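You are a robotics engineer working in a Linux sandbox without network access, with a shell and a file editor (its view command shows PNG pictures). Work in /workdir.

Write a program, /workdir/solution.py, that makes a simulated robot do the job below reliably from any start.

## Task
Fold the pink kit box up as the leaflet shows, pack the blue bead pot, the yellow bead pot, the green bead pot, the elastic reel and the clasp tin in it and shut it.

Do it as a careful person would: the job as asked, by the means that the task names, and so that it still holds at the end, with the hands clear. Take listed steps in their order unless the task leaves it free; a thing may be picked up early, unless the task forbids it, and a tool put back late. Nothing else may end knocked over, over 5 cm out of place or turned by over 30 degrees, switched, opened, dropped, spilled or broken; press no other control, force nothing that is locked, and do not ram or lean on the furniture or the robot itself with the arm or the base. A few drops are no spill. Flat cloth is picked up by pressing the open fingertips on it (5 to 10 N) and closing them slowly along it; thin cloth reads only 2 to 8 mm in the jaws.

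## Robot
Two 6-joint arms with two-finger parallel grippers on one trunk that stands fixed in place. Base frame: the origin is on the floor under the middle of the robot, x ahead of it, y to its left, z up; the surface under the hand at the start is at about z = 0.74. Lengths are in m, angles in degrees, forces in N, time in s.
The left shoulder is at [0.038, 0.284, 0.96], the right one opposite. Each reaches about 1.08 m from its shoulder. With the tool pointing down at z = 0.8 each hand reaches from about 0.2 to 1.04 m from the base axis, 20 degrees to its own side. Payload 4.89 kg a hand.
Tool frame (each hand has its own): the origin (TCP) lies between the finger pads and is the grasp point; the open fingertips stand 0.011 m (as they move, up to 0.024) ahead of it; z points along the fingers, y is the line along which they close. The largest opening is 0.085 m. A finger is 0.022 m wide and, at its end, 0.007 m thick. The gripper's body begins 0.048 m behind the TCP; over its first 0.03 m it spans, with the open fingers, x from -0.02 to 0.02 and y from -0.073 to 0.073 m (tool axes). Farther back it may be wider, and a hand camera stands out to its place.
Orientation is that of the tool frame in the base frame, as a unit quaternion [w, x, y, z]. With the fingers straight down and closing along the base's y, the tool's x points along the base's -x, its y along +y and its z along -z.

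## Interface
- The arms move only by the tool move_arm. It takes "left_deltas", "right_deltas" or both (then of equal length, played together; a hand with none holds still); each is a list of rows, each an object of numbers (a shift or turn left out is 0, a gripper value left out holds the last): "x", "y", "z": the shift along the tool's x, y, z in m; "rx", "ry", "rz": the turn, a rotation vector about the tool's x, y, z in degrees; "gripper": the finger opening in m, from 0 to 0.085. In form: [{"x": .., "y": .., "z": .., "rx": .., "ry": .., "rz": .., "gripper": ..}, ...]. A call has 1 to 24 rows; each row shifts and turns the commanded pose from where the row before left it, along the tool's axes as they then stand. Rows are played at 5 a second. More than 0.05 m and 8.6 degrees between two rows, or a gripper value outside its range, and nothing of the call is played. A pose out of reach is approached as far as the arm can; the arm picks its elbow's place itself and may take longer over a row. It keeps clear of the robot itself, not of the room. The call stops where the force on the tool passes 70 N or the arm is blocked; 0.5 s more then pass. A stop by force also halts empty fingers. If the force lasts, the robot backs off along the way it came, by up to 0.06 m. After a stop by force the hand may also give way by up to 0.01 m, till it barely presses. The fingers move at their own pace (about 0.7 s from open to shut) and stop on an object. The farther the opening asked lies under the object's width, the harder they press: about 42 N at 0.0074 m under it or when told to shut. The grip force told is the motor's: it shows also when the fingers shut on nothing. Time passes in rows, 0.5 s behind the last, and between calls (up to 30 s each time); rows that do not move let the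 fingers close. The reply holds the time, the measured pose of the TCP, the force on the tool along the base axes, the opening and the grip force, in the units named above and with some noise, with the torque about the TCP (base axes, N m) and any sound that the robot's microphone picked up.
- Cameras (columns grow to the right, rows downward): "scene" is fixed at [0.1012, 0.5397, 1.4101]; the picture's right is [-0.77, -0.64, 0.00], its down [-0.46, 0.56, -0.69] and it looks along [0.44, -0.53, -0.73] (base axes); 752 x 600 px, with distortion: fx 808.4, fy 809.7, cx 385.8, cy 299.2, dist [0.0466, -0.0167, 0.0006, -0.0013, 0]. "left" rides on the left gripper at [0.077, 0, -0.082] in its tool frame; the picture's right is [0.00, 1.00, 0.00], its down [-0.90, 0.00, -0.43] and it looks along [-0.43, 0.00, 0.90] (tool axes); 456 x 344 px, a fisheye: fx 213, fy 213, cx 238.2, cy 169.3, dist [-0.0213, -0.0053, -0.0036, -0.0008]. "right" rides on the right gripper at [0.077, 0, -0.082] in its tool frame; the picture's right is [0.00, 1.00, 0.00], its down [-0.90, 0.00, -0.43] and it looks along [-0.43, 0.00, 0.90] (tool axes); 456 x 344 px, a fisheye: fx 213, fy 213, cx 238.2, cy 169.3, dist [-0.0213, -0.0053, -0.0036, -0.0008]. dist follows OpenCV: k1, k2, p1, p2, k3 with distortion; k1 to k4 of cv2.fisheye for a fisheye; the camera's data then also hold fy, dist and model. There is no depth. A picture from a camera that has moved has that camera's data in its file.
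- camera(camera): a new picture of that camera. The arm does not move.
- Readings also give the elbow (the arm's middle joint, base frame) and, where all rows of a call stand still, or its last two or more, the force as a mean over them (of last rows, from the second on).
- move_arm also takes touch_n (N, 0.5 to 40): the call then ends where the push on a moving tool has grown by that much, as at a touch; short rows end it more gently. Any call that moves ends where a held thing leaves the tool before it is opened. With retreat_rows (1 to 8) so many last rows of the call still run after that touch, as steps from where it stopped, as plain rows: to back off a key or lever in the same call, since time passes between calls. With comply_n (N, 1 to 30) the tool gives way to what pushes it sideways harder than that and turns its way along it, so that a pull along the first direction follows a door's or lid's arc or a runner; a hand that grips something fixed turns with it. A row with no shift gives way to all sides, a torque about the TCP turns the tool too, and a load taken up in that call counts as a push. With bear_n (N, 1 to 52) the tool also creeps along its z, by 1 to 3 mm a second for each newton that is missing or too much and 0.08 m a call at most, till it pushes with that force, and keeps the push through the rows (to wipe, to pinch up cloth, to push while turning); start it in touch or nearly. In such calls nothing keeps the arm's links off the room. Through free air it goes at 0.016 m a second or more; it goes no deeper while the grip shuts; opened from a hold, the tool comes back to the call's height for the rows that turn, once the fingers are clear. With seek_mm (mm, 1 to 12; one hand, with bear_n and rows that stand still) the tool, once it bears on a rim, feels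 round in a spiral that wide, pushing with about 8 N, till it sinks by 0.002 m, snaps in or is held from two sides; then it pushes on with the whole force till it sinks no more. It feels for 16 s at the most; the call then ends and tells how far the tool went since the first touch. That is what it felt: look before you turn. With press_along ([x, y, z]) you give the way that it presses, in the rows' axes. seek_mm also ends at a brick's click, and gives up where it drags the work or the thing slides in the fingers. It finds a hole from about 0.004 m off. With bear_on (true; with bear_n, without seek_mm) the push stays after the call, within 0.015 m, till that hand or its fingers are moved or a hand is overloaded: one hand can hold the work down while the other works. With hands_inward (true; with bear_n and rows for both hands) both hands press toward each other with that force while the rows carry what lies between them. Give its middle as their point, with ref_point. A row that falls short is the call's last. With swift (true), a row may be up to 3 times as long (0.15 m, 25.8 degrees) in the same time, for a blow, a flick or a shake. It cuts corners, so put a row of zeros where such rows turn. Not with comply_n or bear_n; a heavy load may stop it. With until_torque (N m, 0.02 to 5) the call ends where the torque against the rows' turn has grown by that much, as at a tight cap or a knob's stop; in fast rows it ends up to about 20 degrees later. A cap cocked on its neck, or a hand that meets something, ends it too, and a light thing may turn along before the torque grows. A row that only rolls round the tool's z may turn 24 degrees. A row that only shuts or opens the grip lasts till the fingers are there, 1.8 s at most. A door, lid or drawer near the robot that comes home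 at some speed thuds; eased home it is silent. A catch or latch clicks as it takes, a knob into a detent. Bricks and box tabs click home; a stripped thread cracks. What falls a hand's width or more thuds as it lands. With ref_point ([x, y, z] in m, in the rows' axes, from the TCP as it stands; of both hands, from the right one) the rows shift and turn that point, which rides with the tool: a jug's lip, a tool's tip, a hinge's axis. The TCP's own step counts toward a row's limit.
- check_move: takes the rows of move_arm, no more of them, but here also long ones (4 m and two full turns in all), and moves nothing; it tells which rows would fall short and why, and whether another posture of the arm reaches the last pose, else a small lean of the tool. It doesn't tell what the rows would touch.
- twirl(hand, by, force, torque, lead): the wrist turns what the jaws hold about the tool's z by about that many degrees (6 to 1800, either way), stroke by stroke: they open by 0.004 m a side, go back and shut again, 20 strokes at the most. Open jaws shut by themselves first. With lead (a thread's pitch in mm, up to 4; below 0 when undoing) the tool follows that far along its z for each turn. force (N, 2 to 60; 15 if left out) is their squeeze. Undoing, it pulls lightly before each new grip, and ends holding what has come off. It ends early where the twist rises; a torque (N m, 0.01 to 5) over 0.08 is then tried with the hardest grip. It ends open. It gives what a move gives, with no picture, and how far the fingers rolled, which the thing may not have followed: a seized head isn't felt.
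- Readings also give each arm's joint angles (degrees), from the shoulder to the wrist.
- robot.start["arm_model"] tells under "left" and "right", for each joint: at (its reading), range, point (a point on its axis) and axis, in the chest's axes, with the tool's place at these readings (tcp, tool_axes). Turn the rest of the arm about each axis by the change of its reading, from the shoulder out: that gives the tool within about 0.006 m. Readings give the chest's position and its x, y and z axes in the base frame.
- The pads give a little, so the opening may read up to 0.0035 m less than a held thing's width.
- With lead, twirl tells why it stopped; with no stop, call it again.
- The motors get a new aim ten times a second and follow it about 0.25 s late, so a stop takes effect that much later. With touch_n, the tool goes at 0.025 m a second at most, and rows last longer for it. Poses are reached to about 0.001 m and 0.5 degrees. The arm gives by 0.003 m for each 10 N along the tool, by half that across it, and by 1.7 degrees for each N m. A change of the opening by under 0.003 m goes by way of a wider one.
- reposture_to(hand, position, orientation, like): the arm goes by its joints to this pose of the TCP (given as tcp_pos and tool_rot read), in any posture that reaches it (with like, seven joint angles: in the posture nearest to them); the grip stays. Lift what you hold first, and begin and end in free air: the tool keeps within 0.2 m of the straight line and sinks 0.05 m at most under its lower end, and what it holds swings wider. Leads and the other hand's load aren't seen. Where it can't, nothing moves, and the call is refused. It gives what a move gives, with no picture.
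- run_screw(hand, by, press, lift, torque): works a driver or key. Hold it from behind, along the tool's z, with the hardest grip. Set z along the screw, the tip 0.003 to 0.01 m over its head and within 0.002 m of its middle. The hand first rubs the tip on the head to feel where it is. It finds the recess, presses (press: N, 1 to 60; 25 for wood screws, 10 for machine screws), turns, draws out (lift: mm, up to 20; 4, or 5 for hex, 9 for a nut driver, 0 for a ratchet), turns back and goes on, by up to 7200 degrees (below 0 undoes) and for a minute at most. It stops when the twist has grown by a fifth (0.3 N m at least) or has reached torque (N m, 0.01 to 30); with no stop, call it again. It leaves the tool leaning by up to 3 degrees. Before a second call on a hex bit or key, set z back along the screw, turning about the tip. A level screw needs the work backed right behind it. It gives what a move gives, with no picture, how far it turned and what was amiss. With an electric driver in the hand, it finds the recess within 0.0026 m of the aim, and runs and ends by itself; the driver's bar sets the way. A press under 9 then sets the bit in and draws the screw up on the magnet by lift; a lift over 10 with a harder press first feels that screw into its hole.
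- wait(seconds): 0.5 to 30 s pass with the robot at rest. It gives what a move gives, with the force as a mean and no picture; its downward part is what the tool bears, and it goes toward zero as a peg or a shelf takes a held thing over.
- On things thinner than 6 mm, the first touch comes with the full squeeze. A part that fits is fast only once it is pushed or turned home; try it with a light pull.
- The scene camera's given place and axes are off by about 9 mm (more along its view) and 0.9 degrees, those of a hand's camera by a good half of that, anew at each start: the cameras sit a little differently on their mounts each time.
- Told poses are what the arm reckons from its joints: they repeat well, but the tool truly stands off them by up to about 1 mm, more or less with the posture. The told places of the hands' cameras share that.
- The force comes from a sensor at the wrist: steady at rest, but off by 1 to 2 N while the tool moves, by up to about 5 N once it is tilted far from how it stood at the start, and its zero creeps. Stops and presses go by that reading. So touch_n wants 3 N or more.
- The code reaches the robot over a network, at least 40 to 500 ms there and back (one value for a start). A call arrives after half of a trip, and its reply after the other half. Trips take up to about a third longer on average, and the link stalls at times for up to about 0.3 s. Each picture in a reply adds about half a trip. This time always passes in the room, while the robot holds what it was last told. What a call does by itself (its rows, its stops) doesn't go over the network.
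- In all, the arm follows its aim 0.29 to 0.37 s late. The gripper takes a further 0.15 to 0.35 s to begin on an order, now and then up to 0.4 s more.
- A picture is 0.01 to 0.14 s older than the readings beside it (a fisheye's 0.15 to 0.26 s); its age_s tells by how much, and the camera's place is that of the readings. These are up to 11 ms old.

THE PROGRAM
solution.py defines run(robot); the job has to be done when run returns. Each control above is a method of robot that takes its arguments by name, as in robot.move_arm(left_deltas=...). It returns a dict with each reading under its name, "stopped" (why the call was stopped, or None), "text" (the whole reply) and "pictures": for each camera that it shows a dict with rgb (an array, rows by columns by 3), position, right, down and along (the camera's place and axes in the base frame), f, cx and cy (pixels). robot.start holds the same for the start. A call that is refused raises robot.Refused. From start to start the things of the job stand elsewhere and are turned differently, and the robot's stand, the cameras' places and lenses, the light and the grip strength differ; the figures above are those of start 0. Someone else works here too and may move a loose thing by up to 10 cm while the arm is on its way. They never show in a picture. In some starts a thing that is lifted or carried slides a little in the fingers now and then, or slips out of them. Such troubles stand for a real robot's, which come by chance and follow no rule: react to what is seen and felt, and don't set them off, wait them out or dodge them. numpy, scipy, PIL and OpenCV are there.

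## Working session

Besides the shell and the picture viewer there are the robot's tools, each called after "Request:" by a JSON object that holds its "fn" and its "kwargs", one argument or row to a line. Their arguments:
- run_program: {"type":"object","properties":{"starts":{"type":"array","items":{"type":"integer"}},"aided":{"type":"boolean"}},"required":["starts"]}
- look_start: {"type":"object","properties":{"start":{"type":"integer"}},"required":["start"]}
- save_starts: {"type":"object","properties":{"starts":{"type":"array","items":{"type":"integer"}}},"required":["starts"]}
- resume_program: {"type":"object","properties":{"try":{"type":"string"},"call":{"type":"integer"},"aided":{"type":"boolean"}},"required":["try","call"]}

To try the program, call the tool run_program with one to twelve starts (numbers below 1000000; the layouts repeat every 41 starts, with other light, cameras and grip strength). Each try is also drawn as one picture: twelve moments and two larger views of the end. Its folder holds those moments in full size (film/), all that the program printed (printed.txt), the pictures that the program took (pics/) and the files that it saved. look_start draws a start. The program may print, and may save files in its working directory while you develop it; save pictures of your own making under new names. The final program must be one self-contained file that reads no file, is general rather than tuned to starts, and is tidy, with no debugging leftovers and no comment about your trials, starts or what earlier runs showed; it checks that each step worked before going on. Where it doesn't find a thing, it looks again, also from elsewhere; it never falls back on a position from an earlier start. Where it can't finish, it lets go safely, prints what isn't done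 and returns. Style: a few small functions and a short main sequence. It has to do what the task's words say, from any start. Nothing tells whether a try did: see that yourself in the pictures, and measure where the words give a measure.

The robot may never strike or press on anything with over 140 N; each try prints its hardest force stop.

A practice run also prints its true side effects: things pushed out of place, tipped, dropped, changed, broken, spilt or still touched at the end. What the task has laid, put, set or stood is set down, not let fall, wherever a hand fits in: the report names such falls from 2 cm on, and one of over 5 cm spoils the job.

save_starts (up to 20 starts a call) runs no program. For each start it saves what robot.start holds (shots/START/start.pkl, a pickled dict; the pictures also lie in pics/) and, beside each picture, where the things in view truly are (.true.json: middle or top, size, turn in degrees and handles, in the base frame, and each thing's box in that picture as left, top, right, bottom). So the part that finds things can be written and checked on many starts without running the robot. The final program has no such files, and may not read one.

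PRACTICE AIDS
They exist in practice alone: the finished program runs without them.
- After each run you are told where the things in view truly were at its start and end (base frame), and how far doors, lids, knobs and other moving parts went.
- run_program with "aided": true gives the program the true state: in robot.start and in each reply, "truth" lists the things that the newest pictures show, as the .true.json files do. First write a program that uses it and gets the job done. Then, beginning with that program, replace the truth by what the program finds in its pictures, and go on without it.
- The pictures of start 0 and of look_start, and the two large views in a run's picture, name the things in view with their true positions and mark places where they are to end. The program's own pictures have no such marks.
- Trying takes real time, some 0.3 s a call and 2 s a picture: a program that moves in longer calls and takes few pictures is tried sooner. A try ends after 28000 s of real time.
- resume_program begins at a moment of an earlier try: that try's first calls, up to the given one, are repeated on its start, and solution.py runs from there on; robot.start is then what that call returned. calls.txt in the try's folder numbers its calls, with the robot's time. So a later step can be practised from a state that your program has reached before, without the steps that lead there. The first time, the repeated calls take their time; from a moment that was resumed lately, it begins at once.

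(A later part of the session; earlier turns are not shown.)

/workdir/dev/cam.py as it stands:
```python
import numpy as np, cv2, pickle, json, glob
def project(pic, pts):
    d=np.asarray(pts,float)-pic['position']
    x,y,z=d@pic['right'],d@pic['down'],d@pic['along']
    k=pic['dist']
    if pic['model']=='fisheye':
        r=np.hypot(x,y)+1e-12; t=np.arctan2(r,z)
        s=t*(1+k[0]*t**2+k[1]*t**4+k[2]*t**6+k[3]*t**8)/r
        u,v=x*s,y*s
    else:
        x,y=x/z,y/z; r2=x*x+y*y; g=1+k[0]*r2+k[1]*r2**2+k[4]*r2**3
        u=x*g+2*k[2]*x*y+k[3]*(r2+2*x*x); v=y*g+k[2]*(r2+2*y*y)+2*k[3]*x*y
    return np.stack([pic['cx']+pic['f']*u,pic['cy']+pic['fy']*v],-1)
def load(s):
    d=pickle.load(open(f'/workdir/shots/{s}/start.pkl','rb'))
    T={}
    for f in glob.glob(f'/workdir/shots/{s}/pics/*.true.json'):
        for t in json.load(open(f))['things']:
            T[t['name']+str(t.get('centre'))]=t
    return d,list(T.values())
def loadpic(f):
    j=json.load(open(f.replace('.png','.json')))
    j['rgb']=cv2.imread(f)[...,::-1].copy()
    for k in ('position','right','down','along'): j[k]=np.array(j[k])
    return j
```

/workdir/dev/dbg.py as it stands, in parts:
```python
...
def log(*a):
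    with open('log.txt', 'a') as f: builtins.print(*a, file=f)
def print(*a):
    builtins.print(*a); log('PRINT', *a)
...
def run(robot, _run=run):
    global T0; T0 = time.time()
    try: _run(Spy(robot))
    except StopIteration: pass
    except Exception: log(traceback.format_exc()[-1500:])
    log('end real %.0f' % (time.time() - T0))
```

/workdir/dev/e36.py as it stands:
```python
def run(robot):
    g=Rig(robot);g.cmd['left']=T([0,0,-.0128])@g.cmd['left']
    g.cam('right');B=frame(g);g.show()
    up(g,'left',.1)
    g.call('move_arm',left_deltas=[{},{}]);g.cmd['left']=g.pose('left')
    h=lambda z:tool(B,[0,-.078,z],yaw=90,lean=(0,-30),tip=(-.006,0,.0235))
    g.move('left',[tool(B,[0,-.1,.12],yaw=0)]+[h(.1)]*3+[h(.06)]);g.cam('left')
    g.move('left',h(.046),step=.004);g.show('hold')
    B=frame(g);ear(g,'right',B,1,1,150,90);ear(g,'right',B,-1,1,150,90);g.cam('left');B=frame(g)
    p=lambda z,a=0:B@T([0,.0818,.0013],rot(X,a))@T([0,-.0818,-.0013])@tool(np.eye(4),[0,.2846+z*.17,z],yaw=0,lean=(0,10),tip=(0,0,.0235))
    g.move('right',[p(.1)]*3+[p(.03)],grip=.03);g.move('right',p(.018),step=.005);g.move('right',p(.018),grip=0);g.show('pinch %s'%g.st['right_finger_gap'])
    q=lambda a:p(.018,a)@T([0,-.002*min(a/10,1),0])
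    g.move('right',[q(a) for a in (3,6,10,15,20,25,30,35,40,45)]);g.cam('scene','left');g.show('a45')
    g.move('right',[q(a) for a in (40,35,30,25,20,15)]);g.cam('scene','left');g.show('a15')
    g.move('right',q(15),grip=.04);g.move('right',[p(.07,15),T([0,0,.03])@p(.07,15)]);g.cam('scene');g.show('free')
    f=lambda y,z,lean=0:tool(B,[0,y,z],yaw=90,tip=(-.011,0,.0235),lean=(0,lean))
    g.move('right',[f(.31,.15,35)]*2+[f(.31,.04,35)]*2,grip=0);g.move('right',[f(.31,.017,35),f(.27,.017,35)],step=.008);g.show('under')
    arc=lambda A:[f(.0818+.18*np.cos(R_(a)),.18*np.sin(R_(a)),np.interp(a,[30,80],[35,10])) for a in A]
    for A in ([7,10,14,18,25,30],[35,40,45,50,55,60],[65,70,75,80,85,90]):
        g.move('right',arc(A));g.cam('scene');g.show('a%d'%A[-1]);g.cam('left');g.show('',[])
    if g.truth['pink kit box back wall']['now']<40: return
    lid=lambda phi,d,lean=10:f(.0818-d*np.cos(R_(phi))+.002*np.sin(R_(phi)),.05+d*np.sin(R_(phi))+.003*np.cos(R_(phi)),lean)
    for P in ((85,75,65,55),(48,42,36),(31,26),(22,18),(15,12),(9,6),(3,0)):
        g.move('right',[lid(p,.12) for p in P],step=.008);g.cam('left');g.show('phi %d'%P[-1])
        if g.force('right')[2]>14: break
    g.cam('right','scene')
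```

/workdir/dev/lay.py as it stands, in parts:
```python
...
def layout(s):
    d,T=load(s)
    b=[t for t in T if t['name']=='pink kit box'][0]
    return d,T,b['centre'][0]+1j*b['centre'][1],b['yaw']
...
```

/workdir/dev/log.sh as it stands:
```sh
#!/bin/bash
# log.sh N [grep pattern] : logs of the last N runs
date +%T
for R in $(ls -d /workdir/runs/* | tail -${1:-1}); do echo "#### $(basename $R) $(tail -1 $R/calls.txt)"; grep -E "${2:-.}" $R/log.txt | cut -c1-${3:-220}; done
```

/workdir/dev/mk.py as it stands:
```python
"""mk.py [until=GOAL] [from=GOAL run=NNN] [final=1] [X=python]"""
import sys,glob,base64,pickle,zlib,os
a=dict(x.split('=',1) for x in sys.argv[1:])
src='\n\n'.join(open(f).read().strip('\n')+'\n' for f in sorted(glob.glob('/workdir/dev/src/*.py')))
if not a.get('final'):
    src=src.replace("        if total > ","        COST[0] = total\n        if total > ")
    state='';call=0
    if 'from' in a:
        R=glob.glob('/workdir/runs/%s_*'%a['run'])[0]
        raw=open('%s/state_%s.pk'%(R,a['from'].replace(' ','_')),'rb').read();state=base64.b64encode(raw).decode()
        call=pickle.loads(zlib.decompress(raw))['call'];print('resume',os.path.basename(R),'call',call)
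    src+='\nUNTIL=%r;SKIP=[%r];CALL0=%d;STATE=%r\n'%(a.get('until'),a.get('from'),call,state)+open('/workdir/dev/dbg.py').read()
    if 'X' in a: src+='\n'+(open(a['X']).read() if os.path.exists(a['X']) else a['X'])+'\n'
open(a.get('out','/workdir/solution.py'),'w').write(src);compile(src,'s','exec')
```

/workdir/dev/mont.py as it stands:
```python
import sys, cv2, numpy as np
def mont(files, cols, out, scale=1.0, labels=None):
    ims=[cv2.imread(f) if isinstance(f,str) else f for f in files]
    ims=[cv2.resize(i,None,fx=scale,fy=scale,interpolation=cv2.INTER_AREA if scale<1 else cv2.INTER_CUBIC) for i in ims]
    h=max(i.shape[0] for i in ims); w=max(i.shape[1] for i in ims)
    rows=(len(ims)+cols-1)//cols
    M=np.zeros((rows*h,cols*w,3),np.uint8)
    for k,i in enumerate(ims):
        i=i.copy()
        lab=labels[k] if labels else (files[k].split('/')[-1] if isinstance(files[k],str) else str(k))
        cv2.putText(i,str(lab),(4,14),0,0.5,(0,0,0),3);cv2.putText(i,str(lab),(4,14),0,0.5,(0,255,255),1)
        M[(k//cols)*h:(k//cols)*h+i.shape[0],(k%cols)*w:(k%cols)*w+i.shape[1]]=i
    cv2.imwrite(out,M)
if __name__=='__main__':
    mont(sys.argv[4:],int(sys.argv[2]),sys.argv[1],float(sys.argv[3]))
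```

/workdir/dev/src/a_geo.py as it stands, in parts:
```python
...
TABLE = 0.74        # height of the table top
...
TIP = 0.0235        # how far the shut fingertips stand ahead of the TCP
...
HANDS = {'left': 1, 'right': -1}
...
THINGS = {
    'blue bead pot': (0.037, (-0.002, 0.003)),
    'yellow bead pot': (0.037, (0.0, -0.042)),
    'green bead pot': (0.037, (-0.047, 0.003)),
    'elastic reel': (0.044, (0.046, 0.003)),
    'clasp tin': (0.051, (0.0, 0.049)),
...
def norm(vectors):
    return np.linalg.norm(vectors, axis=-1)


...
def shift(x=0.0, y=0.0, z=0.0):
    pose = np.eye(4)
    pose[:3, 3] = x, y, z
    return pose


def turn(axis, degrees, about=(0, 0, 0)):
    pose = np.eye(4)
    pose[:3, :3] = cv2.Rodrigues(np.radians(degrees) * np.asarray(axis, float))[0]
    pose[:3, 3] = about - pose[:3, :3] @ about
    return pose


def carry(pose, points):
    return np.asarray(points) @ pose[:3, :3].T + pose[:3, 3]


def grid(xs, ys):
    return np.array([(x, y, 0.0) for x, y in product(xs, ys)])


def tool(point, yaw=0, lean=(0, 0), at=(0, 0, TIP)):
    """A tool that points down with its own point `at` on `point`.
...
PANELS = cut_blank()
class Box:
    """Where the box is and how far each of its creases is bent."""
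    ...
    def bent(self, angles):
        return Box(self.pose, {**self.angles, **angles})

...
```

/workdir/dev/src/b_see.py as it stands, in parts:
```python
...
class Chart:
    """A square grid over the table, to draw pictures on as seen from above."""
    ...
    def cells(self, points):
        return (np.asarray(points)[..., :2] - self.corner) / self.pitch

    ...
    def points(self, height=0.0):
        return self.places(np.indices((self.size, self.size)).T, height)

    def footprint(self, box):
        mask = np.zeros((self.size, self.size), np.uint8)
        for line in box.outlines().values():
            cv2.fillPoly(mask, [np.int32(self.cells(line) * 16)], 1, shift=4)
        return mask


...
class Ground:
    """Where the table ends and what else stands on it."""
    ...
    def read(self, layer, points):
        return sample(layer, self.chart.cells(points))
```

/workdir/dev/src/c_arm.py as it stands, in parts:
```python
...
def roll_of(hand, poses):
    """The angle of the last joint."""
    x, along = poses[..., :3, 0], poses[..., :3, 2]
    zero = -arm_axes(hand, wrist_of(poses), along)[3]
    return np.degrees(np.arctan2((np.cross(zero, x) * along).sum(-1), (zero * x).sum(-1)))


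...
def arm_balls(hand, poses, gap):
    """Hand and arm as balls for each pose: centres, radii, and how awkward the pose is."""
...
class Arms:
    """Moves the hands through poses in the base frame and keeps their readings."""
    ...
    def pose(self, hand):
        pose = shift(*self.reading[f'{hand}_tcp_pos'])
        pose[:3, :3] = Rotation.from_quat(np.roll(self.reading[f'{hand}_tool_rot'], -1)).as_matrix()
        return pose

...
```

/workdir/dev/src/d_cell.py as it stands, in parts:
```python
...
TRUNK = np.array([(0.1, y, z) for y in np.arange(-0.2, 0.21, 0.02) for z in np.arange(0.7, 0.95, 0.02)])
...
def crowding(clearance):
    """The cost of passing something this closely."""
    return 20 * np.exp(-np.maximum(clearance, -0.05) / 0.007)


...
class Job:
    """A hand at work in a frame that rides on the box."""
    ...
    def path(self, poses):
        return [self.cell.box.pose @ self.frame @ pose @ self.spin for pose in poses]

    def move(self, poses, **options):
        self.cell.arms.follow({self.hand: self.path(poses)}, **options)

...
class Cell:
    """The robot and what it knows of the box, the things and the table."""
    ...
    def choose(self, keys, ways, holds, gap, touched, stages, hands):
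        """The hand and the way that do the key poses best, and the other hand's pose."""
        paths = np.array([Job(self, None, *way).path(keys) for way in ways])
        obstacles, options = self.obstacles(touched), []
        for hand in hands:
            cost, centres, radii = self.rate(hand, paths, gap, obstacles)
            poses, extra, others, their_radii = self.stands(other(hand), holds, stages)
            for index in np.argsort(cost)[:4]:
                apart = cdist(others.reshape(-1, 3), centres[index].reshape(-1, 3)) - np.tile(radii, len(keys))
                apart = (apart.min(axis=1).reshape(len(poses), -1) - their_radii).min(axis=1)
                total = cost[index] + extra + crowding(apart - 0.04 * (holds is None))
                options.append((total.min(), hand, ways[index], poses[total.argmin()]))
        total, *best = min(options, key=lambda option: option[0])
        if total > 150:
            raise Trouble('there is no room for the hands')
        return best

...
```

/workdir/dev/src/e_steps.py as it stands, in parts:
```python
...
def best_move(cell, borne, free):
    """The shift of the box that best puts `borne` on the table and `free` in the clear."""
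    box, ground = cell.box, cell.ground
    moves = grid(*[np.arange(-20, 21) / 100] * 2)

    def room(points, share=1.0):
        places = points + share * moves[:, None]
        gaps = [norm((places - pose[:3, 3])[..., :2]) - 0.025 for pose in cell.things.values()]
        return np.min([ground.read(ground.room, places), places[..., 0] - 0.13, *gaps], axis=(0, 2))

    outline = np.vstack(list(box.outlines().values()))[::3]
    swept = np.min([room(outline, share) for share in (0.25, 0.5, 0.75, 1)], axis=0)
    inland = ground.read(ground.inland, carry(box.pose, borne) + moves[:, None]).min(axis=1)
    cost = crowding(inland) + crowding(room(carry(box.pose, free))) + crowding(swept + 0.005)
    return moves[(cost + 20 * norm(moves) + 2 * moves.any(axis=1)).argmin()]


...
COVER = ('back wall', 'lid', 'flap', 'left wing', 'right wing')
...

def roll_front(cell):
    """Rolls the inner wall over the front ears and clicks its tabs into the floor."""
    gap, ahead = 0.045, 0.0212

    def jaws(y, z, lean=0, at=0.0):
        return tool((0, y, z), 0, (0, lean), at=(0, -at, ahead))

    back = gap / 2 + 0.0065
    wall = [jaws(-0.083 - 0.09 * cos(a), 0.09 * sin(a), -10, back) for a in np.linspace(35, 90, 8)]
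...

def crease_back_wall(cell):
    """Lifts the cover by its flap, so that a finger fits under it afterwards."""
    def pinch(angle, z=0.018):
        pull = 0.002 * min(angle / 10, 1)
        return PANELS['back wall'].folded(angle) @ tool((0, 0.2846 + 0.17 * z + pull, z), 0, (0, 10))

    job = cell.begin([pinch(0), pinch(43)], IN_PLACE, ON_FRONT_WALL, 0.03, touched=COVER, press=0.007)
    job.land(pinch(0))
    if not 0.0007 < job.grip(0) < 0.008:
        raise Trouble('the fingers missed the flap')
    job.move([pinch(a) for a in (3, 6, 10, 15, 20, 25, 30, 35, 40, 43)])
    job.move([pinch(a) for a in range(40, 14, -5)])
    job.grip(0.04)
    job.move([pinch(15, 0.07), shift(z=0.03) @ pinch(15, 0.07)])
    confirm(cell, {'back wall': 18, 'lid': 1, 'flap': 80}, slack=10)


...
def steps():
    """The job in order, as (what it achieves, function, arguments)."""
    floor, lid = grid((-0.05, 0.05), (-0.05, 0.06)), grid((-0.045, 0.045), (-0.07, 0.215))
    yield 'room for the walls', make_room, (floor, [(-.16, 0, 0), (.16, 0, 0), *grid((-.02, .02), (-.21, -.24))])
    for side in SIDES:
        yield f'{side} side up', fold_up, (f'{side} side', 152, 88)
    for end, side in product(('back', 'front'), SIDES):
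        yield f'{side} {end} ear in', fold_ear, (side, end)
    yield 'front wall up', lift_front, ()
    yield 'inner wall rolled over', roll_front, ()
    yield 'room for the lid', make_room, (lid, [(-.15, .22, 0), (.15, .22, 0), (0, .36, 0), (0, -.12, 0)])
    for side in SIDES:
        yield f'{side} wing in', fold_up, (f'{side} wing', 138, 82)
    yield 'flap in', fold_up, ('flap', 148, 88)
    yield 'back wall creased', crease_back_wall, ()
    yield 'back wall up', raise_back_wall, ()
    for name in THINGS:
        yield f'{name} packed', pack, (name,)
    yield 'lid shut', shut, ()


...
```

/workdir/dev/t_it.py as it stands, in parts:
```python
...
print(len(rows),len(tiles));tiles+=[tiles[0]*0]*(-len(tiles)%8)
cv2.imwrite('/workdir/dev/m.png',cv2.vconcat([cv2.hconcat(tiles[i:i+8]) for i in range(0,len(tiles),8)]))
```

Request:
{"fn": "run_program", "kwargs": {
  "starts": [14,28,4],
  "aided": true
}}

```text
start 14: the program ran to its end; ended at 19 s after 14 calls; force stops 0; side effects: none; picture: runs/040_start14/film.png
truly, at the start (base frame, m): pink kit box middle [0.449, 0.029, 0.741], turned 152.0 degrees; bead pot middle [0.707, 0.161, 0.748], turned -154.0 degrees; pink kit box inside top [0.448, 0.027, 0.743], turned 152.0 degrees; bead pot middle [0.659, -0.005, 0.748], turned 53.0 degrees; bead pot middle [0.623, 0.192, 0.748], turned -134.0 degrees; elastic reel middle [0.643, 0.09, 0.748], turned -162.0 degrees; clasp tin middle [0.655, -0.183, 0.748], turned -75.0 degrees; orange t-shirt middle [0.537, 0.374, 0.77], its own corners (two of the hem, then the upper outer ends) [[0.555, 0.366, 0.745], [0.521, 0.425, 0.745], [0.499, 0.461, 0.749], [0.603, 0.301, 0.745]], the middle of its top edge [0.537, 0.489, 0.745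], 24% lying open; grey basket middle [0.53, 0.39, 0.76], turned -90.0 degrees; pink kit box left lid wing middle [0.429, -0.201, 0.741], turned to 0.0 degrees (shut 90.0, open 0.0); pink kit box left back ear middle [0.488, -0.113, 0.741], turned to 0.0 degrees (shut 90.0, open 0.0); leaflet middle [0.841, -0.093, 0.873], turned -91.0 degrees; pink kit box inner wall middle [0.526, 0.173, 0.741], turned to 0.0 degrees (shut 90.0, open 0.0); pink kit box wall top middle [0.513, 0.148, 0.741], turned to -0.0 degrees (shut 90.0, open 0.0); pink kit box left side middle [0.538, -0.019, 0.741], turned to -0.0 degrees (shut 90.0, open 0.0); pink kit box left front ear middle [0.589, 0.076, 0.741], turned to -0.0 degrees (shut 90.0, open 0.0)
truly, at the end (base frame, m): pink kit box middle [0.449, 0.029, 0.741], turned 152.0 degrees; bead pot middle [0.707, 0.161, 0.748], turned -154.0 degrees; pink kit box inside top [0.448, 0.027, 0.743], turned 152.0 degrees; bead pot middle [0.659, -0.005, 0.748], turned 53.0 degrees; bead pot middle [0.623, 0.192, 0.748], turned -134.0 degrees; elastic reel middle [0.643, 0.09, 0.748], turned -162.0 degrees; clasp tin middle [0.655, -0.183, 0.748], turned -75.0 degrees; pink kit box front wall middle [0.499, 0.123, 0.741], turned to -0.0 degrees (shut 90.0, open 0.0); pink kit box lid middle [0.351, -0.155, 0.741], turned to -0.0 degrees (shut 90.0, open 0.0); pink kit box wall top middle [0.513, 0.148, 0.741], turned to -0.0 degrees (shut 90.0, open 0.0); pink kit box inner wall middle [0.526, 0.173, 0.741], turned to 0.0 degrees (shut 90.0, open 0.0); pink kit box left lid wing middle [0.429, -0.201, 0.741], turned to 0.0 degrees (shut 90.0, open 0.0); pink kit box back wall middle [0.398, -0.065, 0.741], turned to -0.0 degrees (shut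 90.0, open 0.0); pink kit box right lid wing middle [0.269, -0.115, 0.741], turned to 0.0 degrees (shut 90.0, open 0.0); pink kit box left front ear middle [0.589, 0.076, 0.741], turned to -0.0 degrees (shut 90.0, open 0.0); pink kit box right front ear middle [0.41, 0.172, 0.741], turned to -0.0 degrees (shut 90.0, open 0.0)
truly, parts that move: pink kit box left lid wing turns from 90 (shut) to 0 (open) degrees: 0 at the start, 0 to 0 on the way, 0 at the end; pink kit box left back ear turns from 90 (shut) to 0 (open) degrees: 0 at the start, 0 to 0 on the way, 0 at the end; pink kit box inner wall turns from 90 (shut) to 0 (open) degrees: 0 at the start, 0 to 0 on the way, 0 at the end; pink kit box wall top turns from 90 (shut) to 0 (open) degrees: -0 at the start, -0 to -0 on the way, -0 at the end; pink kit box left side turns from 90 (shut) to 0 (open) degrees: -0 at the start, -0 to -0 on the way, -0 at the end; pink kit box left front ear turns from 90 (shut) to 0 (open) degrees: -0 at the start, -0 to -0 on the way, -0 at the end; pink kit box front wall turns from 90 (shut) to 0 (open) degrees: -0 at the start, -0 to -0 on the way, -0 at the end; pink kit box right front ear turns from 90 (shut) to 0 (open) degrees: -0 at the start, -0 to -0 on the way, -0 at the end

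start 28: the program ran to its end; ended at 22 s after 14 calls; force stops 0; side effects: none; picture: runs/040_start28/film.png
truly, at the start (base frame, m): pink kit box middle [0.363, -0.027, 0.741], turned 172.0 degrees; bead pot middle [0.592, 0.108, 0.748], turned 180.0 degrees; pink kit box inside top [0.363, -0.029, 0.743], turned 172.0 degrees; bead pot middle [0.61, -0.055, 0.748], turned 173.0 degrees; bead pot middle [0.7, 0.228, 0.748], turned -138.0 degrees; elastic reel middle [0.583, -0.134, 0.748], turned 122.0 degrees; clasp tin middle [0.573, -0.219, 0.748], turned 37.0 degrees; leaflet middle [0.782, -0.041, 0.873], turned -98.0 degrees; orange t-shirt middle [0.487, 0.424, 0.77], its own corners (two of the hem, then the upper outer ends) [[0.505, 0.417, 0.745], [0.471, 0.475, 0.745], [0.449, 0.511, 0.749], [0.553, 0.351, 0.745]], the middle of its top edge [0.487, 0.539, 0.745], 24% lying open; pink kit box left lid wing middle [0.426, -0.249, 0.741], turned to 0.0 degrees (shut 90.0, open 0.0); pink kit box left back ear middle [0.45, -0.146, 0.741], turned to 0.0 degrees (shut 90.0, open 0.0); grey basket middle [0.48, 0.44, 0.76], turned -90.0 degrees; pink kit box left front ear middle [0.478, 0.066, 0.741], turned to -0.0 degrees (shut 90.0, open 0.0); pink kit box inner wall middle [0.385, 0.135, 0.741], turned to -0.0 degrees (shut 90.0, open 0.0); pink kit box left side middle [0.464, -0.04, 0.741], turned to -0.0 degrees (shut 90.0, open 0.0); pink kit box wall top middle [0.381, 0.107, 0.741], turned to -0.0 degrees (shut 90.0, open 0.0)
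truly, at the end (base frame, m): pink kit box middle [0.363, -0.027, 0.741], turned 172.0 degrees; bead pot middle [0.592, 0.108, 0.748], turned 180.0 degrees; pink kit box inside top [0.363, -0.029, 0.743], turned 172.0 degrees; bead pot middle [0.61, -0.055, 0.748], turned 173.0 degrees; bead pot middle [0.7, 0.228, 0.748], turned -138.0 degrees; elastic reel middle [0.583, -0.134, 0.748], turned 122.0 degrees; clasp tin middle [0.573, -0.219, 0.748], turned 37.0 degrees; pink kit box front wall middle [0.378, 0.079, 0.741], turned to -0.0 degrees (shut 90.0, open 0.0); pink kit box lid middle [0.336, -0.234, 0.741], turned to -0.0 degrees (shut 90.0, open 0.0); pink kit box wall top middle [0.381, 0.107, 0.741], turned to -0.0 degrees (shut 90.0, open 0.0); pink kit box inner wall middle [0.385, 0.135, 0.741], turned to -0.0 degrees (shut 90.0, open 0.0); pink kit box right lid wing middle [0.245, -0.225, 0.741], turned to 0.0 degrees (shut 90.0, open 0.0); pink kit box left lid wing middle [0.426, -0.249, 0.741], turned to 0.0 degrees (shut 90.0, open 0.0); pink kit box back wall middle [0.349, -0.133, 0.741], turned to -0.0 degrees (shut 90.0, open 0.0); pink kit box right front ear middle [0.277, 0.093, 0.741], turned to -0.0 degrees (shut 90.0, open 0.0); pink kit box left front ear middle [0.478, 0.066, 0.741], turned to -0.0 degrees (shut 90.0, open 0.0)
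truly, parts that move: pink kit box left lid wing turns from 90 (shut) to 0 (open) degrees: 0 at the start, 0 to 0 on the way, 0 at the end; pink kit box left back ear turns from 90 (shut) to 0 (open) degrees: 0 at the start, 0 to 0 on the way, 0 at the end; pink kit box left front ear turns from 90 (shut) to 0 (open) degrees: -0 at the start, -0 to -0 on the way, -0 at the end; pink kit box inner wall turns from 90 (shut) to 0 (open) degrees: -0 at the start, -0 to -0 on the way, -0 at the end; pink kit box left side turns from 90 (shut) to 0 (open) degrees: -0 at the start, -0 to -0 on the way, -0 at the end; pink kit box wall top turns from 90 (shut) to 0 (open) degrees: -0 at the start, -0 to -0 on the way, -0 at the end; pink kit box lid turns from 90 (shut) to 0 (open) degrees: -0 at the start, -0 to -0 on the way, -0 at the end; pink kit box front wall turns from 90 (shut) to 0 (open) degrees: -0 at the start, -0 to -0 on the way, -0 at the end

start 4: the program ran to its end; ended at 20 s after 14 calls; force stops 0; side effects: none; picture: runs/040_start4/film.png
truly, at the start (base frame, m): pink kit box middle [0.616, 0.07, 0.741], turned 111.0 degrees; bead pot middle [0.941, 0.058, 0.748], turned -154.0 degrees; pink kit box inside top [0.615, 0.069, 0.743], turned 111.0 degrees; bead pot middle [0.794, -0.042, 0.748], turned -111.0 degrees; bead pot middle [0.734, -0.108, 0.748], turned 148.0 degrees; elastic reel middle [0.589, -0.137, 0.748], turned -143.0 degrees; clasp tin middle [0.58, -0.227, 0.748], turned -7.0 degrees; pink kit box right side middle [0.58, 0.164, 0.741], turned to -0.0 degrees (shut 90.0, open 0.0); pink kit box right front ear middle [0.68, 0.203, 0.741], turned to -0.0 degrees (shut 90.0, open 0.0); pink kit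 box right back ear middle [0.481, 0.126, 0.741], turned to 0.0 degrees (shut 90.0, open 0.0); pink kit box front wall middle [0.716, 0.108, 0.741], turned to -0.0 degrees (shut 90.0, open 0.0); leaflet middle [0.839, -0.254, 0.873], turned -124.0 degrees; pink kit box wall top middle [0.742, 0.118, 0.741], turned to -0.0 degrees (shut 90.0, open 0.0); pink kit box back wall middle [0.517, 0.031, 0.741], turned to -0.0 degrees (shut 90.0, open 0.0); pink kit box inner wall middle [0.768, 0.128, 0.741], turned to 0.0 degrees (shut 90.0, open 0.0); pink kit box right lid wing middle [0.386, 0.079, 0.741], turned to 0.0 degrees (shut 90.0, open 0.0)
truly, at the end (base frame, m): pink kit box middle [0.616, 0.07, 0.741], turned 111.0 degrees; bead pot middle [0.941, 0.058, 0.748], turned -154.0 degrees; pink kit box inside top [0.615, 0.069, 0.743], turned 111.0 degrees; bead pot middle [0.794, -0.042, 0.748], turned -111.0 degrees; bead pot middle [0.734, -0.108, 0.748], turned 148.0 degrees; elastic reel middle [0.589, -0.137, 0.748], turned -143.0 degrees; clasp tin middle [0.58, -0.227, 0.748], turned -7.0 degrees; pink kit box front wall middle [0.716, 0.108, 0.741], turned to -0.0 degrees (shut 90.0, open 0.0); pink kit box lid middle [0.422, -0.005, 0.741], turned to -0.0 degrees (shut 90.0, open 0.0); pink kit box wall top middle [0.742, 0.118, 0.741], turned to -0.0 degrees (shut 90.0, open 0.0); pink kit box inner wall middle [0.768, 0.128, 0.741], turned to 0.0 degrees (shut 90.0, open 0.0); pink kit box left lid wing middle [0.452, -0.092, 0.741], turned to 0.0 degrees (shut 90.0, open 0.0); pink kit box back wall middle [0.517, 0.031, 0.741], turned to -0.0 degrees (shut 90.0, open 0.0); pink kit box right lid wing middle [0.386, 0.079, 0.741], turned to 0.0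 degrees (shut 90.0, open 0.0); pink kit box right front ear middle [0.68, 0.203, 0.741], turned to -0.0 degrees (shut 90.0, open 0.0); pink kit box left front ear middle [0.753, 0.014, 0.741], turned to -0.0 degrees (shut 90.0, open 0.0)
truly, parts that move: pink kit box right side turns from 90 (shut) to 0 (open) degrees: -0 at the start, -0 to -0 on the way, -0 at the end; pink kit box right front ear turns from 90 (shut) to 0 (open) degrees: -0 at the start, -0 to -0 on the way, -0 at the end; pink kit box right back ear turns from 90 (shut) to 0 (open) degrees: 0 at the start, 0 to 0 on the way, 0 at the end; pink kit box front wall turns from 90 (shut) to 0 (open) degrees: -0 at the start, -0 to -0 on the way, -0 at the end; pink kit box wall top turns from 90 (shut) to 0 (open) degrees: -0 at the start, -0 to -0 on the way, -0 at the end; pink kit box back wall turns from 90 (shut) to 0 (open) degrees: -0 at the start, -0 to -0 on the way, -0 at the end; pink kit box inner wall turns from 90 (shut) to 0 (open) degrees: 0 at the start, 0 to 0 on the way, 0 at the end; pink kit box right lid wing turns from 90 (shut) to 0 (open) degrees: 0 at the start, 0 to 0 on the way, 0 at the end
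```

```bash
cd /workdir; bash dev/log.sh 3
```

```text
13:56:26
#### 040_start14 14 18.7 s camera
== blank found  call 0 t 0 real 0
  14 survey sup 854 err[-0.3 -1.2 -0.1] blu:3 gre:2 yel:4 cla:1 ela:2
  mounts [  0.9   2.  -16.2  -0.3  -0.1  -0.3] [ 0.8  1.9 -0.4  0.   0.5  0. ]
end real 35
#### 040_start28 14 22.0 s camera
== blank found  call 0 t 0 real 0
  14 survey sup 588 err[ 1.3 -0.5  0.5] gre:1 cla:1 blu:2 yel:2 ela:1
  mounts [ 2.2 -3.2 -8.1  0.1 -0.  -0.5] [-4.  -3.4  6.3 -0.8  0.5 -0.1]
end real 40
#### 040_start4 14 20.0 s camera
== blank found  call 0 t 0 real 0
  14 survey sup 848 err[-1.3 -0.4  0.3] blu:3 cla:1 gre:2 yel:3 ela:1
  mounts [-0.9 -4.6  0.7 -0.3  0.4  0.2] [-5.2 -0.6 -3.9  0.5 -0.4 -0.1]
end real 38
```

```bash
cd /workdir; for r in runs/040*; do stat -c '%y %n' $r/pics/000_left.png $r/film.png | cut -c12-19,36-; done; ls runs/040_start14/pics | head -12; cat > dev/gview.py <<'EOF'
import sys,glob,pickle,zlib
exec(''.join(open(f).read() for f in sorted(glob.glob('/workdir/dev/src/*.py'))))
def state(R,goal):
    st=pickle.loads(zlib.decompress(open('%s/state_%s.pk'%(R,goal.replace(' ','_')),'rb').read()))
    cell=Cell.__new__(Cell);cell.things=st['things'];cell.mounts=st['mounts'];cell.box=Box(*st['box']);cell.ground=Ground.__new__(Ground);cell.ground.__dict__.update(st['ground'])
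    cell.ground.chart=Chart.__new__(Chart);cell.ground.chart.__dict__.update(st['chart']);cell.st=st
    return cell
def draw(cell,moves=()):
    g=cell.ground;im=np.zeros(g.room.shape+(3,),np.uint8);im[g.inland>0]=(150,100,50);im[g.room<0]=(90,90,90)
    for p in g.clutter: c=np.int32(g.chart.cells(p).round());im[c[1]:c[1]+2,c[0]:c[0]+2]=int(60+(p[2]-TABLE)*650)
    im[g.chart.footprint(cell.box)>0]=(180,130,230)
    for m,col in zip(moves,((0,255,0),(0,0,255))):
        cv2.drawContours(im,cv2.findContours(g.chart.footprint(m),0,1)[0],-1,col)
    for n,p in cell.things.items(): cv2.circle(im,tuple(map(int,g.chart.cells(p[:3,3]))),4,(0,255,255),-1)
    return np.ascontiguousarray(im.transpose(1,0,2)[::-1,::-1])
if __name__=='__main__':
    ims=[]
    for R in sorted(glob.glob('/workdir/runs/%s_*'%sys.argv[1])):
        cell=state(R,'room for the walls');S={g:a for g,f,a in steps()}
        b0=cell.box;m=best_move(cell,*S['room for the walls']);b1=Box(shift(*m)@b0.pose)
        cell.box=b1.bent({n:90 for n in PANELS if n not in COVER+('floor',)});m2=best_move(cell,*S['room for the lid']);b2=Box(shift(*m2)@b1.pose,cell.box.angles);cell.box=b0
        print(R,m,m2);ims.append(draw(cell,(b1,b2)))
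    cv2.imwrite('/workdir/dev/m.png',cv2.resize(cv2.hconcat(ims),None,fx=1.5,fy=1.5))
EOF
python3 dev/gview.py 040; python3 dev/mont.py dev/m2.png 4 0.6 $(ls runs/040_start14/pics/*.png | tail -8)
```

```text
00:00:00 runs/040_start14/pics/000_left.png
00:00:00 runs/040_start14/film.png
00:00:00 runs/040_start28/pics/000_left.png
00:00:00 runs/040_start28/film.png
00:00:00 runs/040_start4/pics/000_left.png
00:00:00 runs/040_start4/film.png
000_left.json
000_left.png
000_right.json
000_right.png
000_scene.json
000_scene.png
001_left.json
001_left.png
002_right.json
002_right.png
004_left.json
004_left.png
/workdir/runs/040_start14 [-0.05 -0.03  0.  ] [0.06 0.02 0.  ]
/workdir/runs/040_start28 [0. 0. 0.] [0.02 0.07 0.  ]
/workdir/runs/040_start4 [0. 0. 0.] [0. 0. 0.]
```

View /workdir/dev/m.png

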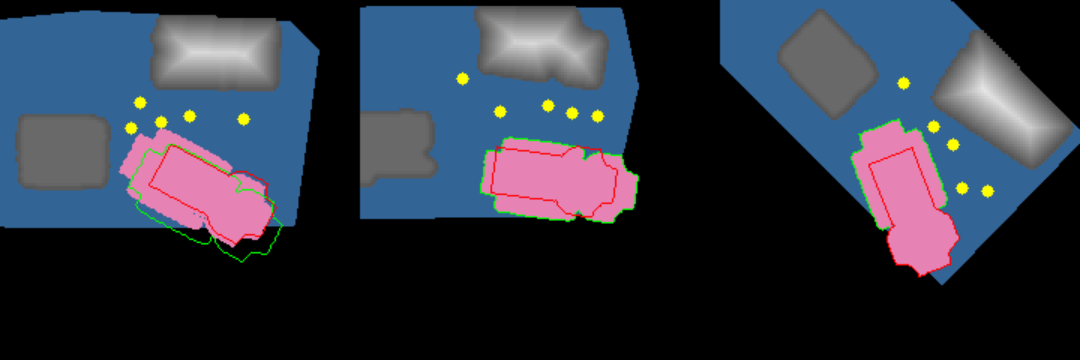

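View /workdir/dev/m2.png

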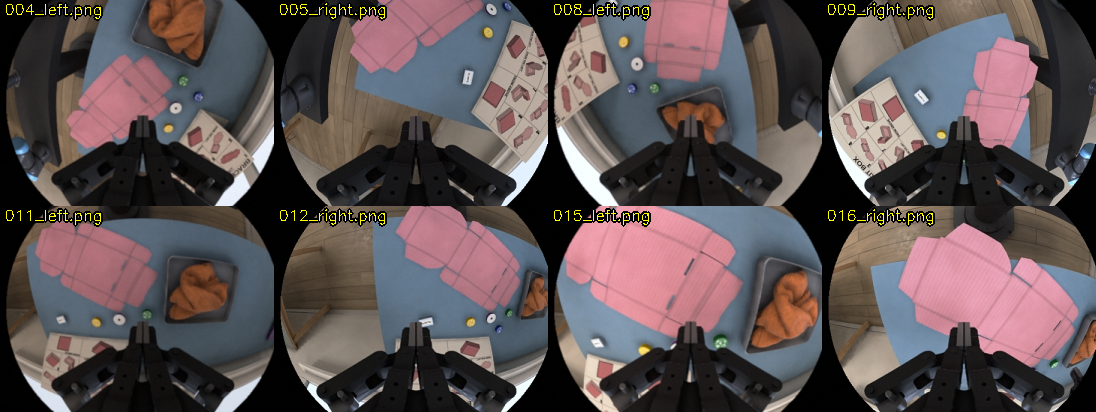

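```bash
cd /workdir; python3 - <<'EOF'
p='/workdir/dev/src/e_steps.py';s=open(p).read()
s=s.replace('''    cost = crowding(inland) + crowding(room(carry(box.pose, free))) + crowding(swept + 0.005)
    return moves[(cost + 20 * norm(moves) + 2 * moves.any(axis=1)).argmin()]''','''    effort = (2 + 20 * norm(moves) + crowding(swept + 0.008)) * moves.any(axis=1)
    return moves[(crowding(inland) + crowding(room(carry(box.pose, free))) + effort).argmin()]''')
s=s.replace("floor, lid = grid((-0.05, 0.05), (-0.05, 0.06)),","floor, lid = [*grid((-0.05, 0.05), (-0.05, 0.06)), (0, 0.13, 0)],")
open(p,'w').write(s)
EOF
sed -i "s/log('end real %.0f' % (time.time() - T0))/log('end real %.0f' % (time.time() - T0), time.strftime('%T', time.gmtime(T0)))/" dev/dbg.py
cat > dev/mock.py <<'EOF'
import sys,glob,time;sys.path.insert(0,'/workdir/dev')
from lay import layout
src=''.join(open(f).read() for f in sorted(glob.glob('/workdir/dev/src/*.py')))
exec(src.replace("        if total > ","        COST.append(total)\n        if total > "))
np.set_printoptions(precision=2,suppress=True,linewidth=200)
COST=[];V='-v' in sys.argv
def ground_of(box,T):
    sh=[t for t in T if t['name']=='orange t-shirt'];lf=[t for t in T if t['name']=='leaflet']
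    g=Ground.__new__(Ground);g.chart=ch=Chart(box.pose[:3,3],.6,.005);P=ch.points()
    top=np.ones(P.shape[:2],np.uint8);top[0]=0;bas=np.zeros_like(top);lea=bas.copy()
    if sh:
        d=np.subtract(sh[0]['neck'],sh[0]['own_corners'][3]);a=np.degrees(np.arctan2(d[1],d[0])-np.arctan2(.188,-.066))
        F=shift(*sh[0]['neck'][:2])@turn(Z,a)@shift(-.007,-.099);L=carry(np.linalg.inv(F),P)
        top=np.uint8((L[...,0]>-.238)&(L[...,1]>-.744)&(L[...,0]<.5));bas=np.uint8((abs(L[...,0])<.115)&(abs(L[...,1])<.145))
    if lf:
        L=carry(np.linalg.inv(shift(*lf[0]['centre'])@turn(Z,lf[0]['yaw'])),P);lea=np.uint8((abs(L[...,0])<.21)&(L[...,1]>-.097)&(L[...,1]<.15))
    depth=ndimage.distance_transform_edt;taken=bas|lea;taken[0,0]=1
    g.inland=(depth(top)-depth(1-top))*.005;g.room=(depth(1-taken)-depth(taken))*.005
    h=np.minimum(.03-1.7*g.room,np.where(bas,.07,.28));g.clutter=(P+Z*h[...,None])[::2,::2][taken[::2,::2]>0]
    return g,'T'*bool(sh)+'L'*bool(lf)
class Robot:
    Refused=KeyError
    def __init__(s,d): s.start=d;s.t=0
    def move_arm(s,**k):
        for h in HANDS:
            for r in k.get(h+'_deltas',[]): assert norm([r['x'],r['y'],r['z']])<=.05 and norm([r['rx'],r['ry'],r['rz']])<=8.6
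        s.t+=.8+.2*len(k.get('left_deltas') or k['right_deltas']);return dict(s.start,stopped=None)
    def wait(s,seconds): s.t+=seconds;return s.start
W={}
def mv(self,paths,*a,_m=Arms.move,**k):
    n=len(next(iter(paths.values())))
    B={h:arm_balls(h,np.array(paths.get(h,[self.aim[h]]*n)),dict(k.get('gaps',())).get(h,self.gap[h])) for h in HANDS}
    (l,r,_),(q,_,_)=B.values()
    W['hh']=min(W.get('hh',9),(norm(l[:,:,None]-q[:,None])-r-r[:,None]).min())
    for h in paths:
        W['ob']=min(W.get('ob',9),(TREE.query(B[h][0],distance_upper_bound=.1)[0]-r).min());W['roll']=max(W.get('roll',0),abs(roll_of(h,np.array(paths[h]))).max());W['awk']=max(W.get('awk',0),B[h][2].max())
    return _m(self,paths,*a,**k)
Arms.move=mv
import inspect
def push(self,poses,**k): self.move(poses+poses[-1:]*3,**k);return 30 if inspect.currentframe().f_back.f_code.co_name=='hold' else 5
Job.push=push
def grip(self,gap,_g=Job.grip):
    _g(self,gap);f=inspect.currentframe().f_back;w=f.f_code.co_name
    if w in('pack','place'): self.cell.real[f.f_locals['name']]=self.cell.box.pose@self.frame
    return {'roll_front':.0096,'crease_back_wall':.003}.get(w,gap+.011)
Job.grip=grip
def look(self,*h,**k): self.things.update(self.real);return dict(self.real)
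Cell.look=look
def choose(self,*a,_c=Cell.choose):
    hand,way,stand=_c(self,*a);S=np.linalg.inv(self.box.pose)@stand
    if V: print('    %s spin %.0f | other tip %s lean %s yaw %.0f | %.1f'%(hand,np.degrees(np.arctan2(way[1][1,0],way[1][0,0])),carry(S,Z*TIP)*100,np.degrees(np.arcsin(-S[:2,2])).round(),np.degrees(np.arctan2(S[1,0],S[0,0])),COST[-1]))
    return hand,way,stand
Cell.choose=choose
for s in [int(a) for a in sys.argv[1:] if a!='-v'] or range(40):
    d,T,c,yaw=layout(s);r=Robot(d);cell=Cell(r);cell.box=Box(shift(c.real,c.imag,TABLE)@turn(Z,yaw));cell.ground,has=ground_of(cell.box,T)
    TREE=cKDTree(np.vstack([cell.ground.clutter,TRUNK]))
    its=[t for n in('bead pot','elastic reel','clasp tin') for t in T if t['name']==n];its=its[:1]*(5-len(its))+its
    cell.real={n:shift(*t['centre'][:2],TABLE)@turn(Z,t['yaw']+90) for n,t in zip(THINGS,its)};cell.things=dict(cell.real)
    for h,p in zip(HANDS,sorted(carry(cell.box.pose,[(0,-.1,.13),(0,.2,.13)]),key=lambda p:-p[1])): cell.arms.aim[h]=tool(p,180);cell.arms.gap[h]=0
    msg='';t0=time.time()
    for goal,f,a in steps():
        W.clear();COST.clear();p0=cell.box.pose
        if V: print(goal)
        try: f(cell,*a)
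        except Trouble as e: msg+=' [%s FAIL %.0f]'%(goal,max(COST));continue
        if 'room' in goal and p0 is not cell.box.pose: D=np.linalg.inv(p0)@cell.box.pose;msg+=' mv(%.0f,%.0f,%.0f)'%(*D[:2,3]*100,np.degrees(np.arctan2(D[1,0],D[0,0])))
        bad=['c%.0f'%max(COST)]*(max(COST,default=0)>25) if COST else []
        bad+=['%s%.0f'%(k,W[k]*1e3) for k in('hh','ob') if W.get(k,9)<.006]+['%s%.0f'%(k,W[k]) for k,l in(('roll',160),('awk',20)) if W.get(k,0)>l]
        if bad: msg+=' [%s %s]'%(goal,' '.join(bad))
    print(s,has,'yaw %.0f x %.2f t %.0f cpu %.0f'%(yaw,c.real,r.t,time.time()-t0),msg,flush=True)
EOF
OMP_NUM_THREADS=1 python3 dev/mock.py -v 32
```

```text
room for the walls
    left spin 20 | other tip [ 0.54 23.87 15.83] lean [0. 0.] yaw -0 | 0.5Traceback (most recent call last):
  File "/workdir/dev/mock.py", line 67, in <module>
    bad=['c%.0f'%max(COST)]*(max(COST,default=0)>25) if COST else []
        ~~~~~~~~~~~~~~~~~~~^^~~~~~~~~~~~~~~~~~~~~~~~
TypeError: can't multiply sequence by non-int of type 'numpy.bool'
```

```bash
cd /workdir; sed -i "s/\*(max(COST,default=0)>25)/*int(max(COST,default=0)>25)/" dev/mock.py; export OMP_NUM_THREADS=1; python3 dev/mock.py -v 32; (python3 dev/mock.py $(seq 0 19) > /tmp/a.txt & python3 dev/mock.py $(seq 20 39) > /tmp/b.txt; wait); cat /tmp/a.txt /tmp/b.txt
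```

```text
room for the walls
    left spin 20 | other tip [ 0.54 23.87 15.83] lean [0. 0.] yaw -0 | 0.5
right side up
    left spin 0 | other tip [-3.07  2.51  0.47] lean [-10.  17.] yaw 30 | 1.3
left side up
    right spin 180 | other tip [ 4.32 -2.62  0.95] lean [-19. -34.] yaw -6 | 3.2
right back ear in
    right spin 0 | other tip [ 1.03 -3.02  0.79] lean [-14. -26.] yaw -3 | 10.1
left back ear in
    right spin 0 | other tip [ 1.03 -3.02  0.79] lean [-14. -26.] yaw -3 | 1.3
right front ear in
    left spin 180 | other tip [0.56 2.47 0.69] lean [-10.  17.] yaw 88 | 5.6
left front ear in
    left spin 180 | other tip [-0.56  2.47  0.69] lean [10. 17.] yaw 92 | 2.8
front wall up
    left spin 0 | other tip [-0.56  2.97  0.69] lean [10. 17.] yaw 92 | 2.7
inner wall rolled over
    left spin 0 | other tip [0.61 3.5  0.69] lean [-10.  17.] yaw -28 | 7.2
room for the lid
right wing in
    left spin 0 | other tip [-2.87 18.55  0.79] lean [-30.   0.] yaw -63 | 1.6
left wing in
    right spin 180 | other tip [ 3.15 20.13  0.79] lean [ -0. -30.] yaw -27 | 2.9
flap in
    right spin 0 | other tip [ 3.28 17.95  0.47] lean [-10. -17.] yaw -30 | 2.4
back wall creased
    right spin 0 | other tip [-0.   -8.28  5.3 ] lean [  0. -18.] yaw -44 | 17.6
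back wall up
    right spin 180 | other tip [-0.   -8.28  5.3 ] lean [  0. -18.] yaw -44 | 16.8
blue bead pot packed
    left spin 100 | other tip [ 0.2  31.58 13.28] lean [-0. 29.] yaw -73 | 1.0
    left spin 180 | other tip [ 0.2  31.58 13.28] lean [-0. 29.] yaw -73 | 1.6
yellow bead pot packed
    left spin -160 | other tip [ 0.2  31.58 13.28] lean [-0. 29.] yaw -73 | 0.9
    left spin 180 | other tip [ 0.2  31.58 13.28] lean [-0. 29.] yaw -73 | 6.4
green bead pot packed
    left spin 140 | other tip [ 0.2  31.58 13.28] lean [-0. 29.] yaw -73 | 0.8
    left spin 0 | other tip [ 0.2  31.58 13.28] lean [-0. 29.] yaw -73 | 7.1
elastic reel packed
    left spin 180 | other tip [ 0.2  31.58 13.28] lean [-0. 29.] yaw -73 | 0.8
    left spin 0 | other tip [ 0.2  31.58 13.28] lean [-0. 29.] yaw -73 | 5.5
clasp tin packed
    right spin 0 | other tip [ 4.6  0.3 10. ] lean [0. 0.] yaw -0 | 0.7
    right spin 180 | other tip [  2.98 -14.03  16.67] lean [0. 0.] yaw -5 | 7.1
lid shut
    right spin 0 | other tip [-0.   -8.28  5.3 ] lean [  0. -18.] yaw -44 | 19.0
32 TL yaw -179 x 0.42 t 646 cpu 8  mv(2,2,-0)
0 TL yaw 146 x 0.41 t 546 cpu 8  mv(-0,6,0) [right back ear in ob-0] mv(-4,-3,0) [back wall creased FAIL 299] [back wall up FAIL 2121] [lid shut FAIL 2416]
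1 TL yaw -180 x 0.34 t 578 cpu 7  mv(2,-1,0) [right side up ob6] [right back ear in c35 hh0] [right front ear in c34 hh-11] [right wing in hh-12] [flap in awk20] [back wall creased c75 awk58] [back wall up FAIL 313] [lid shut FAIL 315]
2 TL yaw 166 x 0.34 t 538 cpu 5  mv(1,5,0) [right back ear in c27 ob-0] [right front ear in FAIL 2702] mv(-4,-1,0) [flap in c67 awk59] [back wall creased c83 awk66] [back wall up FAIL 25319] [lid shut FAIL 25318]
3  yaw 126 x 0.57 t 536 cpu 5  [back wall up FAIL 238] [elastic reel packed awk27] [lid shut FAIL 1024]
4 L yaw 111 x 0.62 t 523 cpu 6  [right back ear in hh4] [back wall up FAIL 784] [blue bead pot packed FAIL 4569] [lid shut FAIL 882]
5 TL yaw -178 x 0.33 t 662 cpu 9  [right back ear in c34 hh-4] [right front ear in c31 hh-19] [right wing in hh-11] [back wall creased c32] [back wall up c32 awk48]
6 L yaw 115 x 0.57 t 552 cpu 5  mv(2,2,-0) [back wall up FAIL 492] [lid shut FAIL 873]
7 TL yaw 170 x 0.42 t 551 cpu 6  mv(2,3,0) [right back ear in hh-13] [back wall creased c69 awk52] [back wall up FAIL 300] [lid shut FAIL 301]
8 L yaw 139 x 0.59 t 550 cpu 5  mv(4,0,0) [back wall up FAIL 3468] [lid shut FAIL 3468]
9 TL yaw 167 x 0.39 t 538 cpu 8  [right front ear in c91 awk87] [flap in c34 awk29] [back wall creased c70 awk52] [back wall up FAIL 25332] [lid shut FAIL 25333]
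10 L yaw 123 x 0.66 t 649 cpu 7  mv(4,0,0) [blue bead pot packed awk55]
11  yaw 149 x 0.48 t 522 cpu 6  [flap in hh-11] [back wall creased FAIL 1031] [back wall up FAIL 25845] [lid shut FAIL 25846]
12 TL yaw 174 x 0.41 t 666 cpu 7  mv(1,8,-0) [right back ear in hh6] [right front ear in hh-1] [back wall up c94 awk80]
13 TL yaw 171 x 0.34 t 487 cpu 6  [right front ear in c141 hh-11] [right wing in ob6] [flap in FAIL 509] [back wall creased FAIL 769] [back wall up FAIL 25326] [lid shut FAIL 25326]
14 TL yaw 152 x 0.45 t 572 cpu 7  mv(3,6,-0) [right back ear in hh3] mv(-6,-3,-0) [room for the lid c35] [back wall creased c139 awk121] [back wall up FAIL 25321] [lid shut FAIL 25322]
15 TL yaw -170 x 0.41 t 621 cpu 7  mv(6,1,-0) [right front ear in c26 hh-48] [front wall up FAIL 190] [inner wall rolled over FAIL 242]
16  yaw 127 x 0.64 t 624 cpu 6  [yellow bead pot packed FAIL 2501267]
17 TL yaw -175 x 0.40 t 664 cpu 7  [right front ear in c27 hh-11] mv(3,2,0)
18 TL yaw -173 x 0.34 t 694 cpu 10  mv(2,2,0) [right back ear in c67 hh-11] [right front ear in hh5] mv(3,-1,0) [right wing in hh-17 ob4] [back wall creased c65 awk47] [back wall up awk29]
19 T yaw -158 x 0.40 t 653 cpu 9  [inner wall rolled over hh2]
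20 TL yaw 157 x 0.37 t 554 cpu 8  mv(1,-1,-0) [right back ear in hh-30] mv(-4,-2,-0) [right wing in hh-20] [flap in hh-15] [back wall creased FAIL 25320] [back wall up FAIL 43241] [blue bead pot packed hh-1] [lid shut FAIL 43244]
21 TL yaw 156 x 0.42 t 571 cpu 8  mv(1,8,-0) [right back ear in hh5 ob3] [right front ear in FAIL 3991] mv(-2,0,-0) [back wall up FAIL 7021] [lid shut FAIL 7020]
22 TL yaw -178 x 0.37 t 661 cpu 7  [right back ear in c31 hh-1] [right front ear in hh-9]
23 T yaw -165 x 0.46 t 617 cpu 5  mv(4,2,-0) [right back ear in FAIL 1245] [right wing in hh-11]
24  yaw 142 x 0.72 t 565 cpu 5  [right back ear in awk30] [left front ear in FAIL 39204] [blue bead pot packed FAIL 1598] [yellow bead pot packed FAIL 135618] [green bead pot packed awk3859]
25 TL yaw -169 x 0.44 t 653 cpu 6  mv(3,-3,0) [right back ear in c139 hh-14]
26 L yaw 134 x 0.60 t 523 cpu 5  [back wall up FAIL 745] [blue bead pot packed FAIL 8531] [lid shut FAIL 745]
27 TL yaw 178 x 0.37 t 660 cpu 8  [right back ear in hh3] [right front ear in c29 hh-3] [back wall up c33]
28 TL yaw 172 x 0.36 t 523 cpu 6  [right back ear in hh-19] [right wing in hh-16] [flap in c140 awk125] [back wall creased FAIL 351] [back wall up FAIL 1175] [lid shut FAIL 1175]
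29 TL yaw 178 x 0.40 t 673 cpu 9  mv(3,7,-0) [right front ear in hh-12] [back wall up c34]
30 T yaw 169 x 0.43 t 542 cpu 5  mv(1,3,-0) [right front ear in c32 awk29] [back wall up FAIL 1180] [lid shut FAIL 1181]
31 T yaw 166 x 0.43 t 537 cpu 5  mv(-1,5,0) [back wall up FAIL 2122] [lid shut FAIL 2123]
32 TL yaw -179 x 0.42 t 646 cpu 7  mv(2,2,-0)
33 T yaw 178 x 0.39 t 694 cpu 8  mv(4,7,-0) [right back ear in hh-6] [right front ear in c31 hh-6] [back wall creased c26] [back wall up c108 awk149] [lid shut c25]
34 T yaw -174 x 0.33 t 579 cpu 6  [right front ear in FAIL 161] [front wall up FAIL 453] [inner wall rolled over FAIL 372]
35 L yaw 133 x 0.62 t 646 cpu 6  mv(2,1,0) [back wall up c54 awk58]
36 TL yaw -167 x 0.36 t 591 cpu 5  [right front ear in c67 hh-50] [front wall up FAIL 347] [inner wall rolled over FAIL 266] mv(3,4,0) [room for the lid c87]
37 T yaw -11 x 0.50 t 661 cpu 7  mv(-9,-1,-0) [left front ear in hh-27]
38 TL yaw 171 x 0.32 t 493 cpu 6  [right back ear in hh4 ob3] [right front ear in c112 hh-9] mv(-3,1,0) [flap in FAIL 595] [back wall creased FAIL 1073] [back wall up FAIL 25489] [lid shut FAIL 25489]
39 L yaw 114 x 0.60 t 536 cpu 6  [back wall up FAIL 1946] [lid shut FAIL 1947]
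```

```bash
cd /workdir; cat > /tmp/x.py <<'EOF'
def run(robot):
    arms=Arms(robot);h='right'
    def row(a,b):
        m=np.linalg.inv(a)@b;return dict(zip(('x','y','z','rx','ry','rz'),map(float,(*m[:3,3],*Rotation.from_matrix(m[:3,:3]).as_rotvec(degrees=True)))))
    for lean,yaw in (((0,0),180),((0,0),270),((0,0),90),((-5,-20),255),((-20,0),270)):
        for y in (0,-.1,-.2,-.3,-.4):
            P=[arms.aim[h]]+[tool((x,y,TABLE),yaw,lean) for x in np.arange(.46,0,-.02)]
            r=robot.check_move(right_deltas=[row(a,b) for a,b in zip(P,P[1:])])
            log(lean,yaw,y,r['text'][:260].replace('\n',' | '))
EOF
python3 dev/mk.py X=/tmp/x.py
```

```text
(no output)
```

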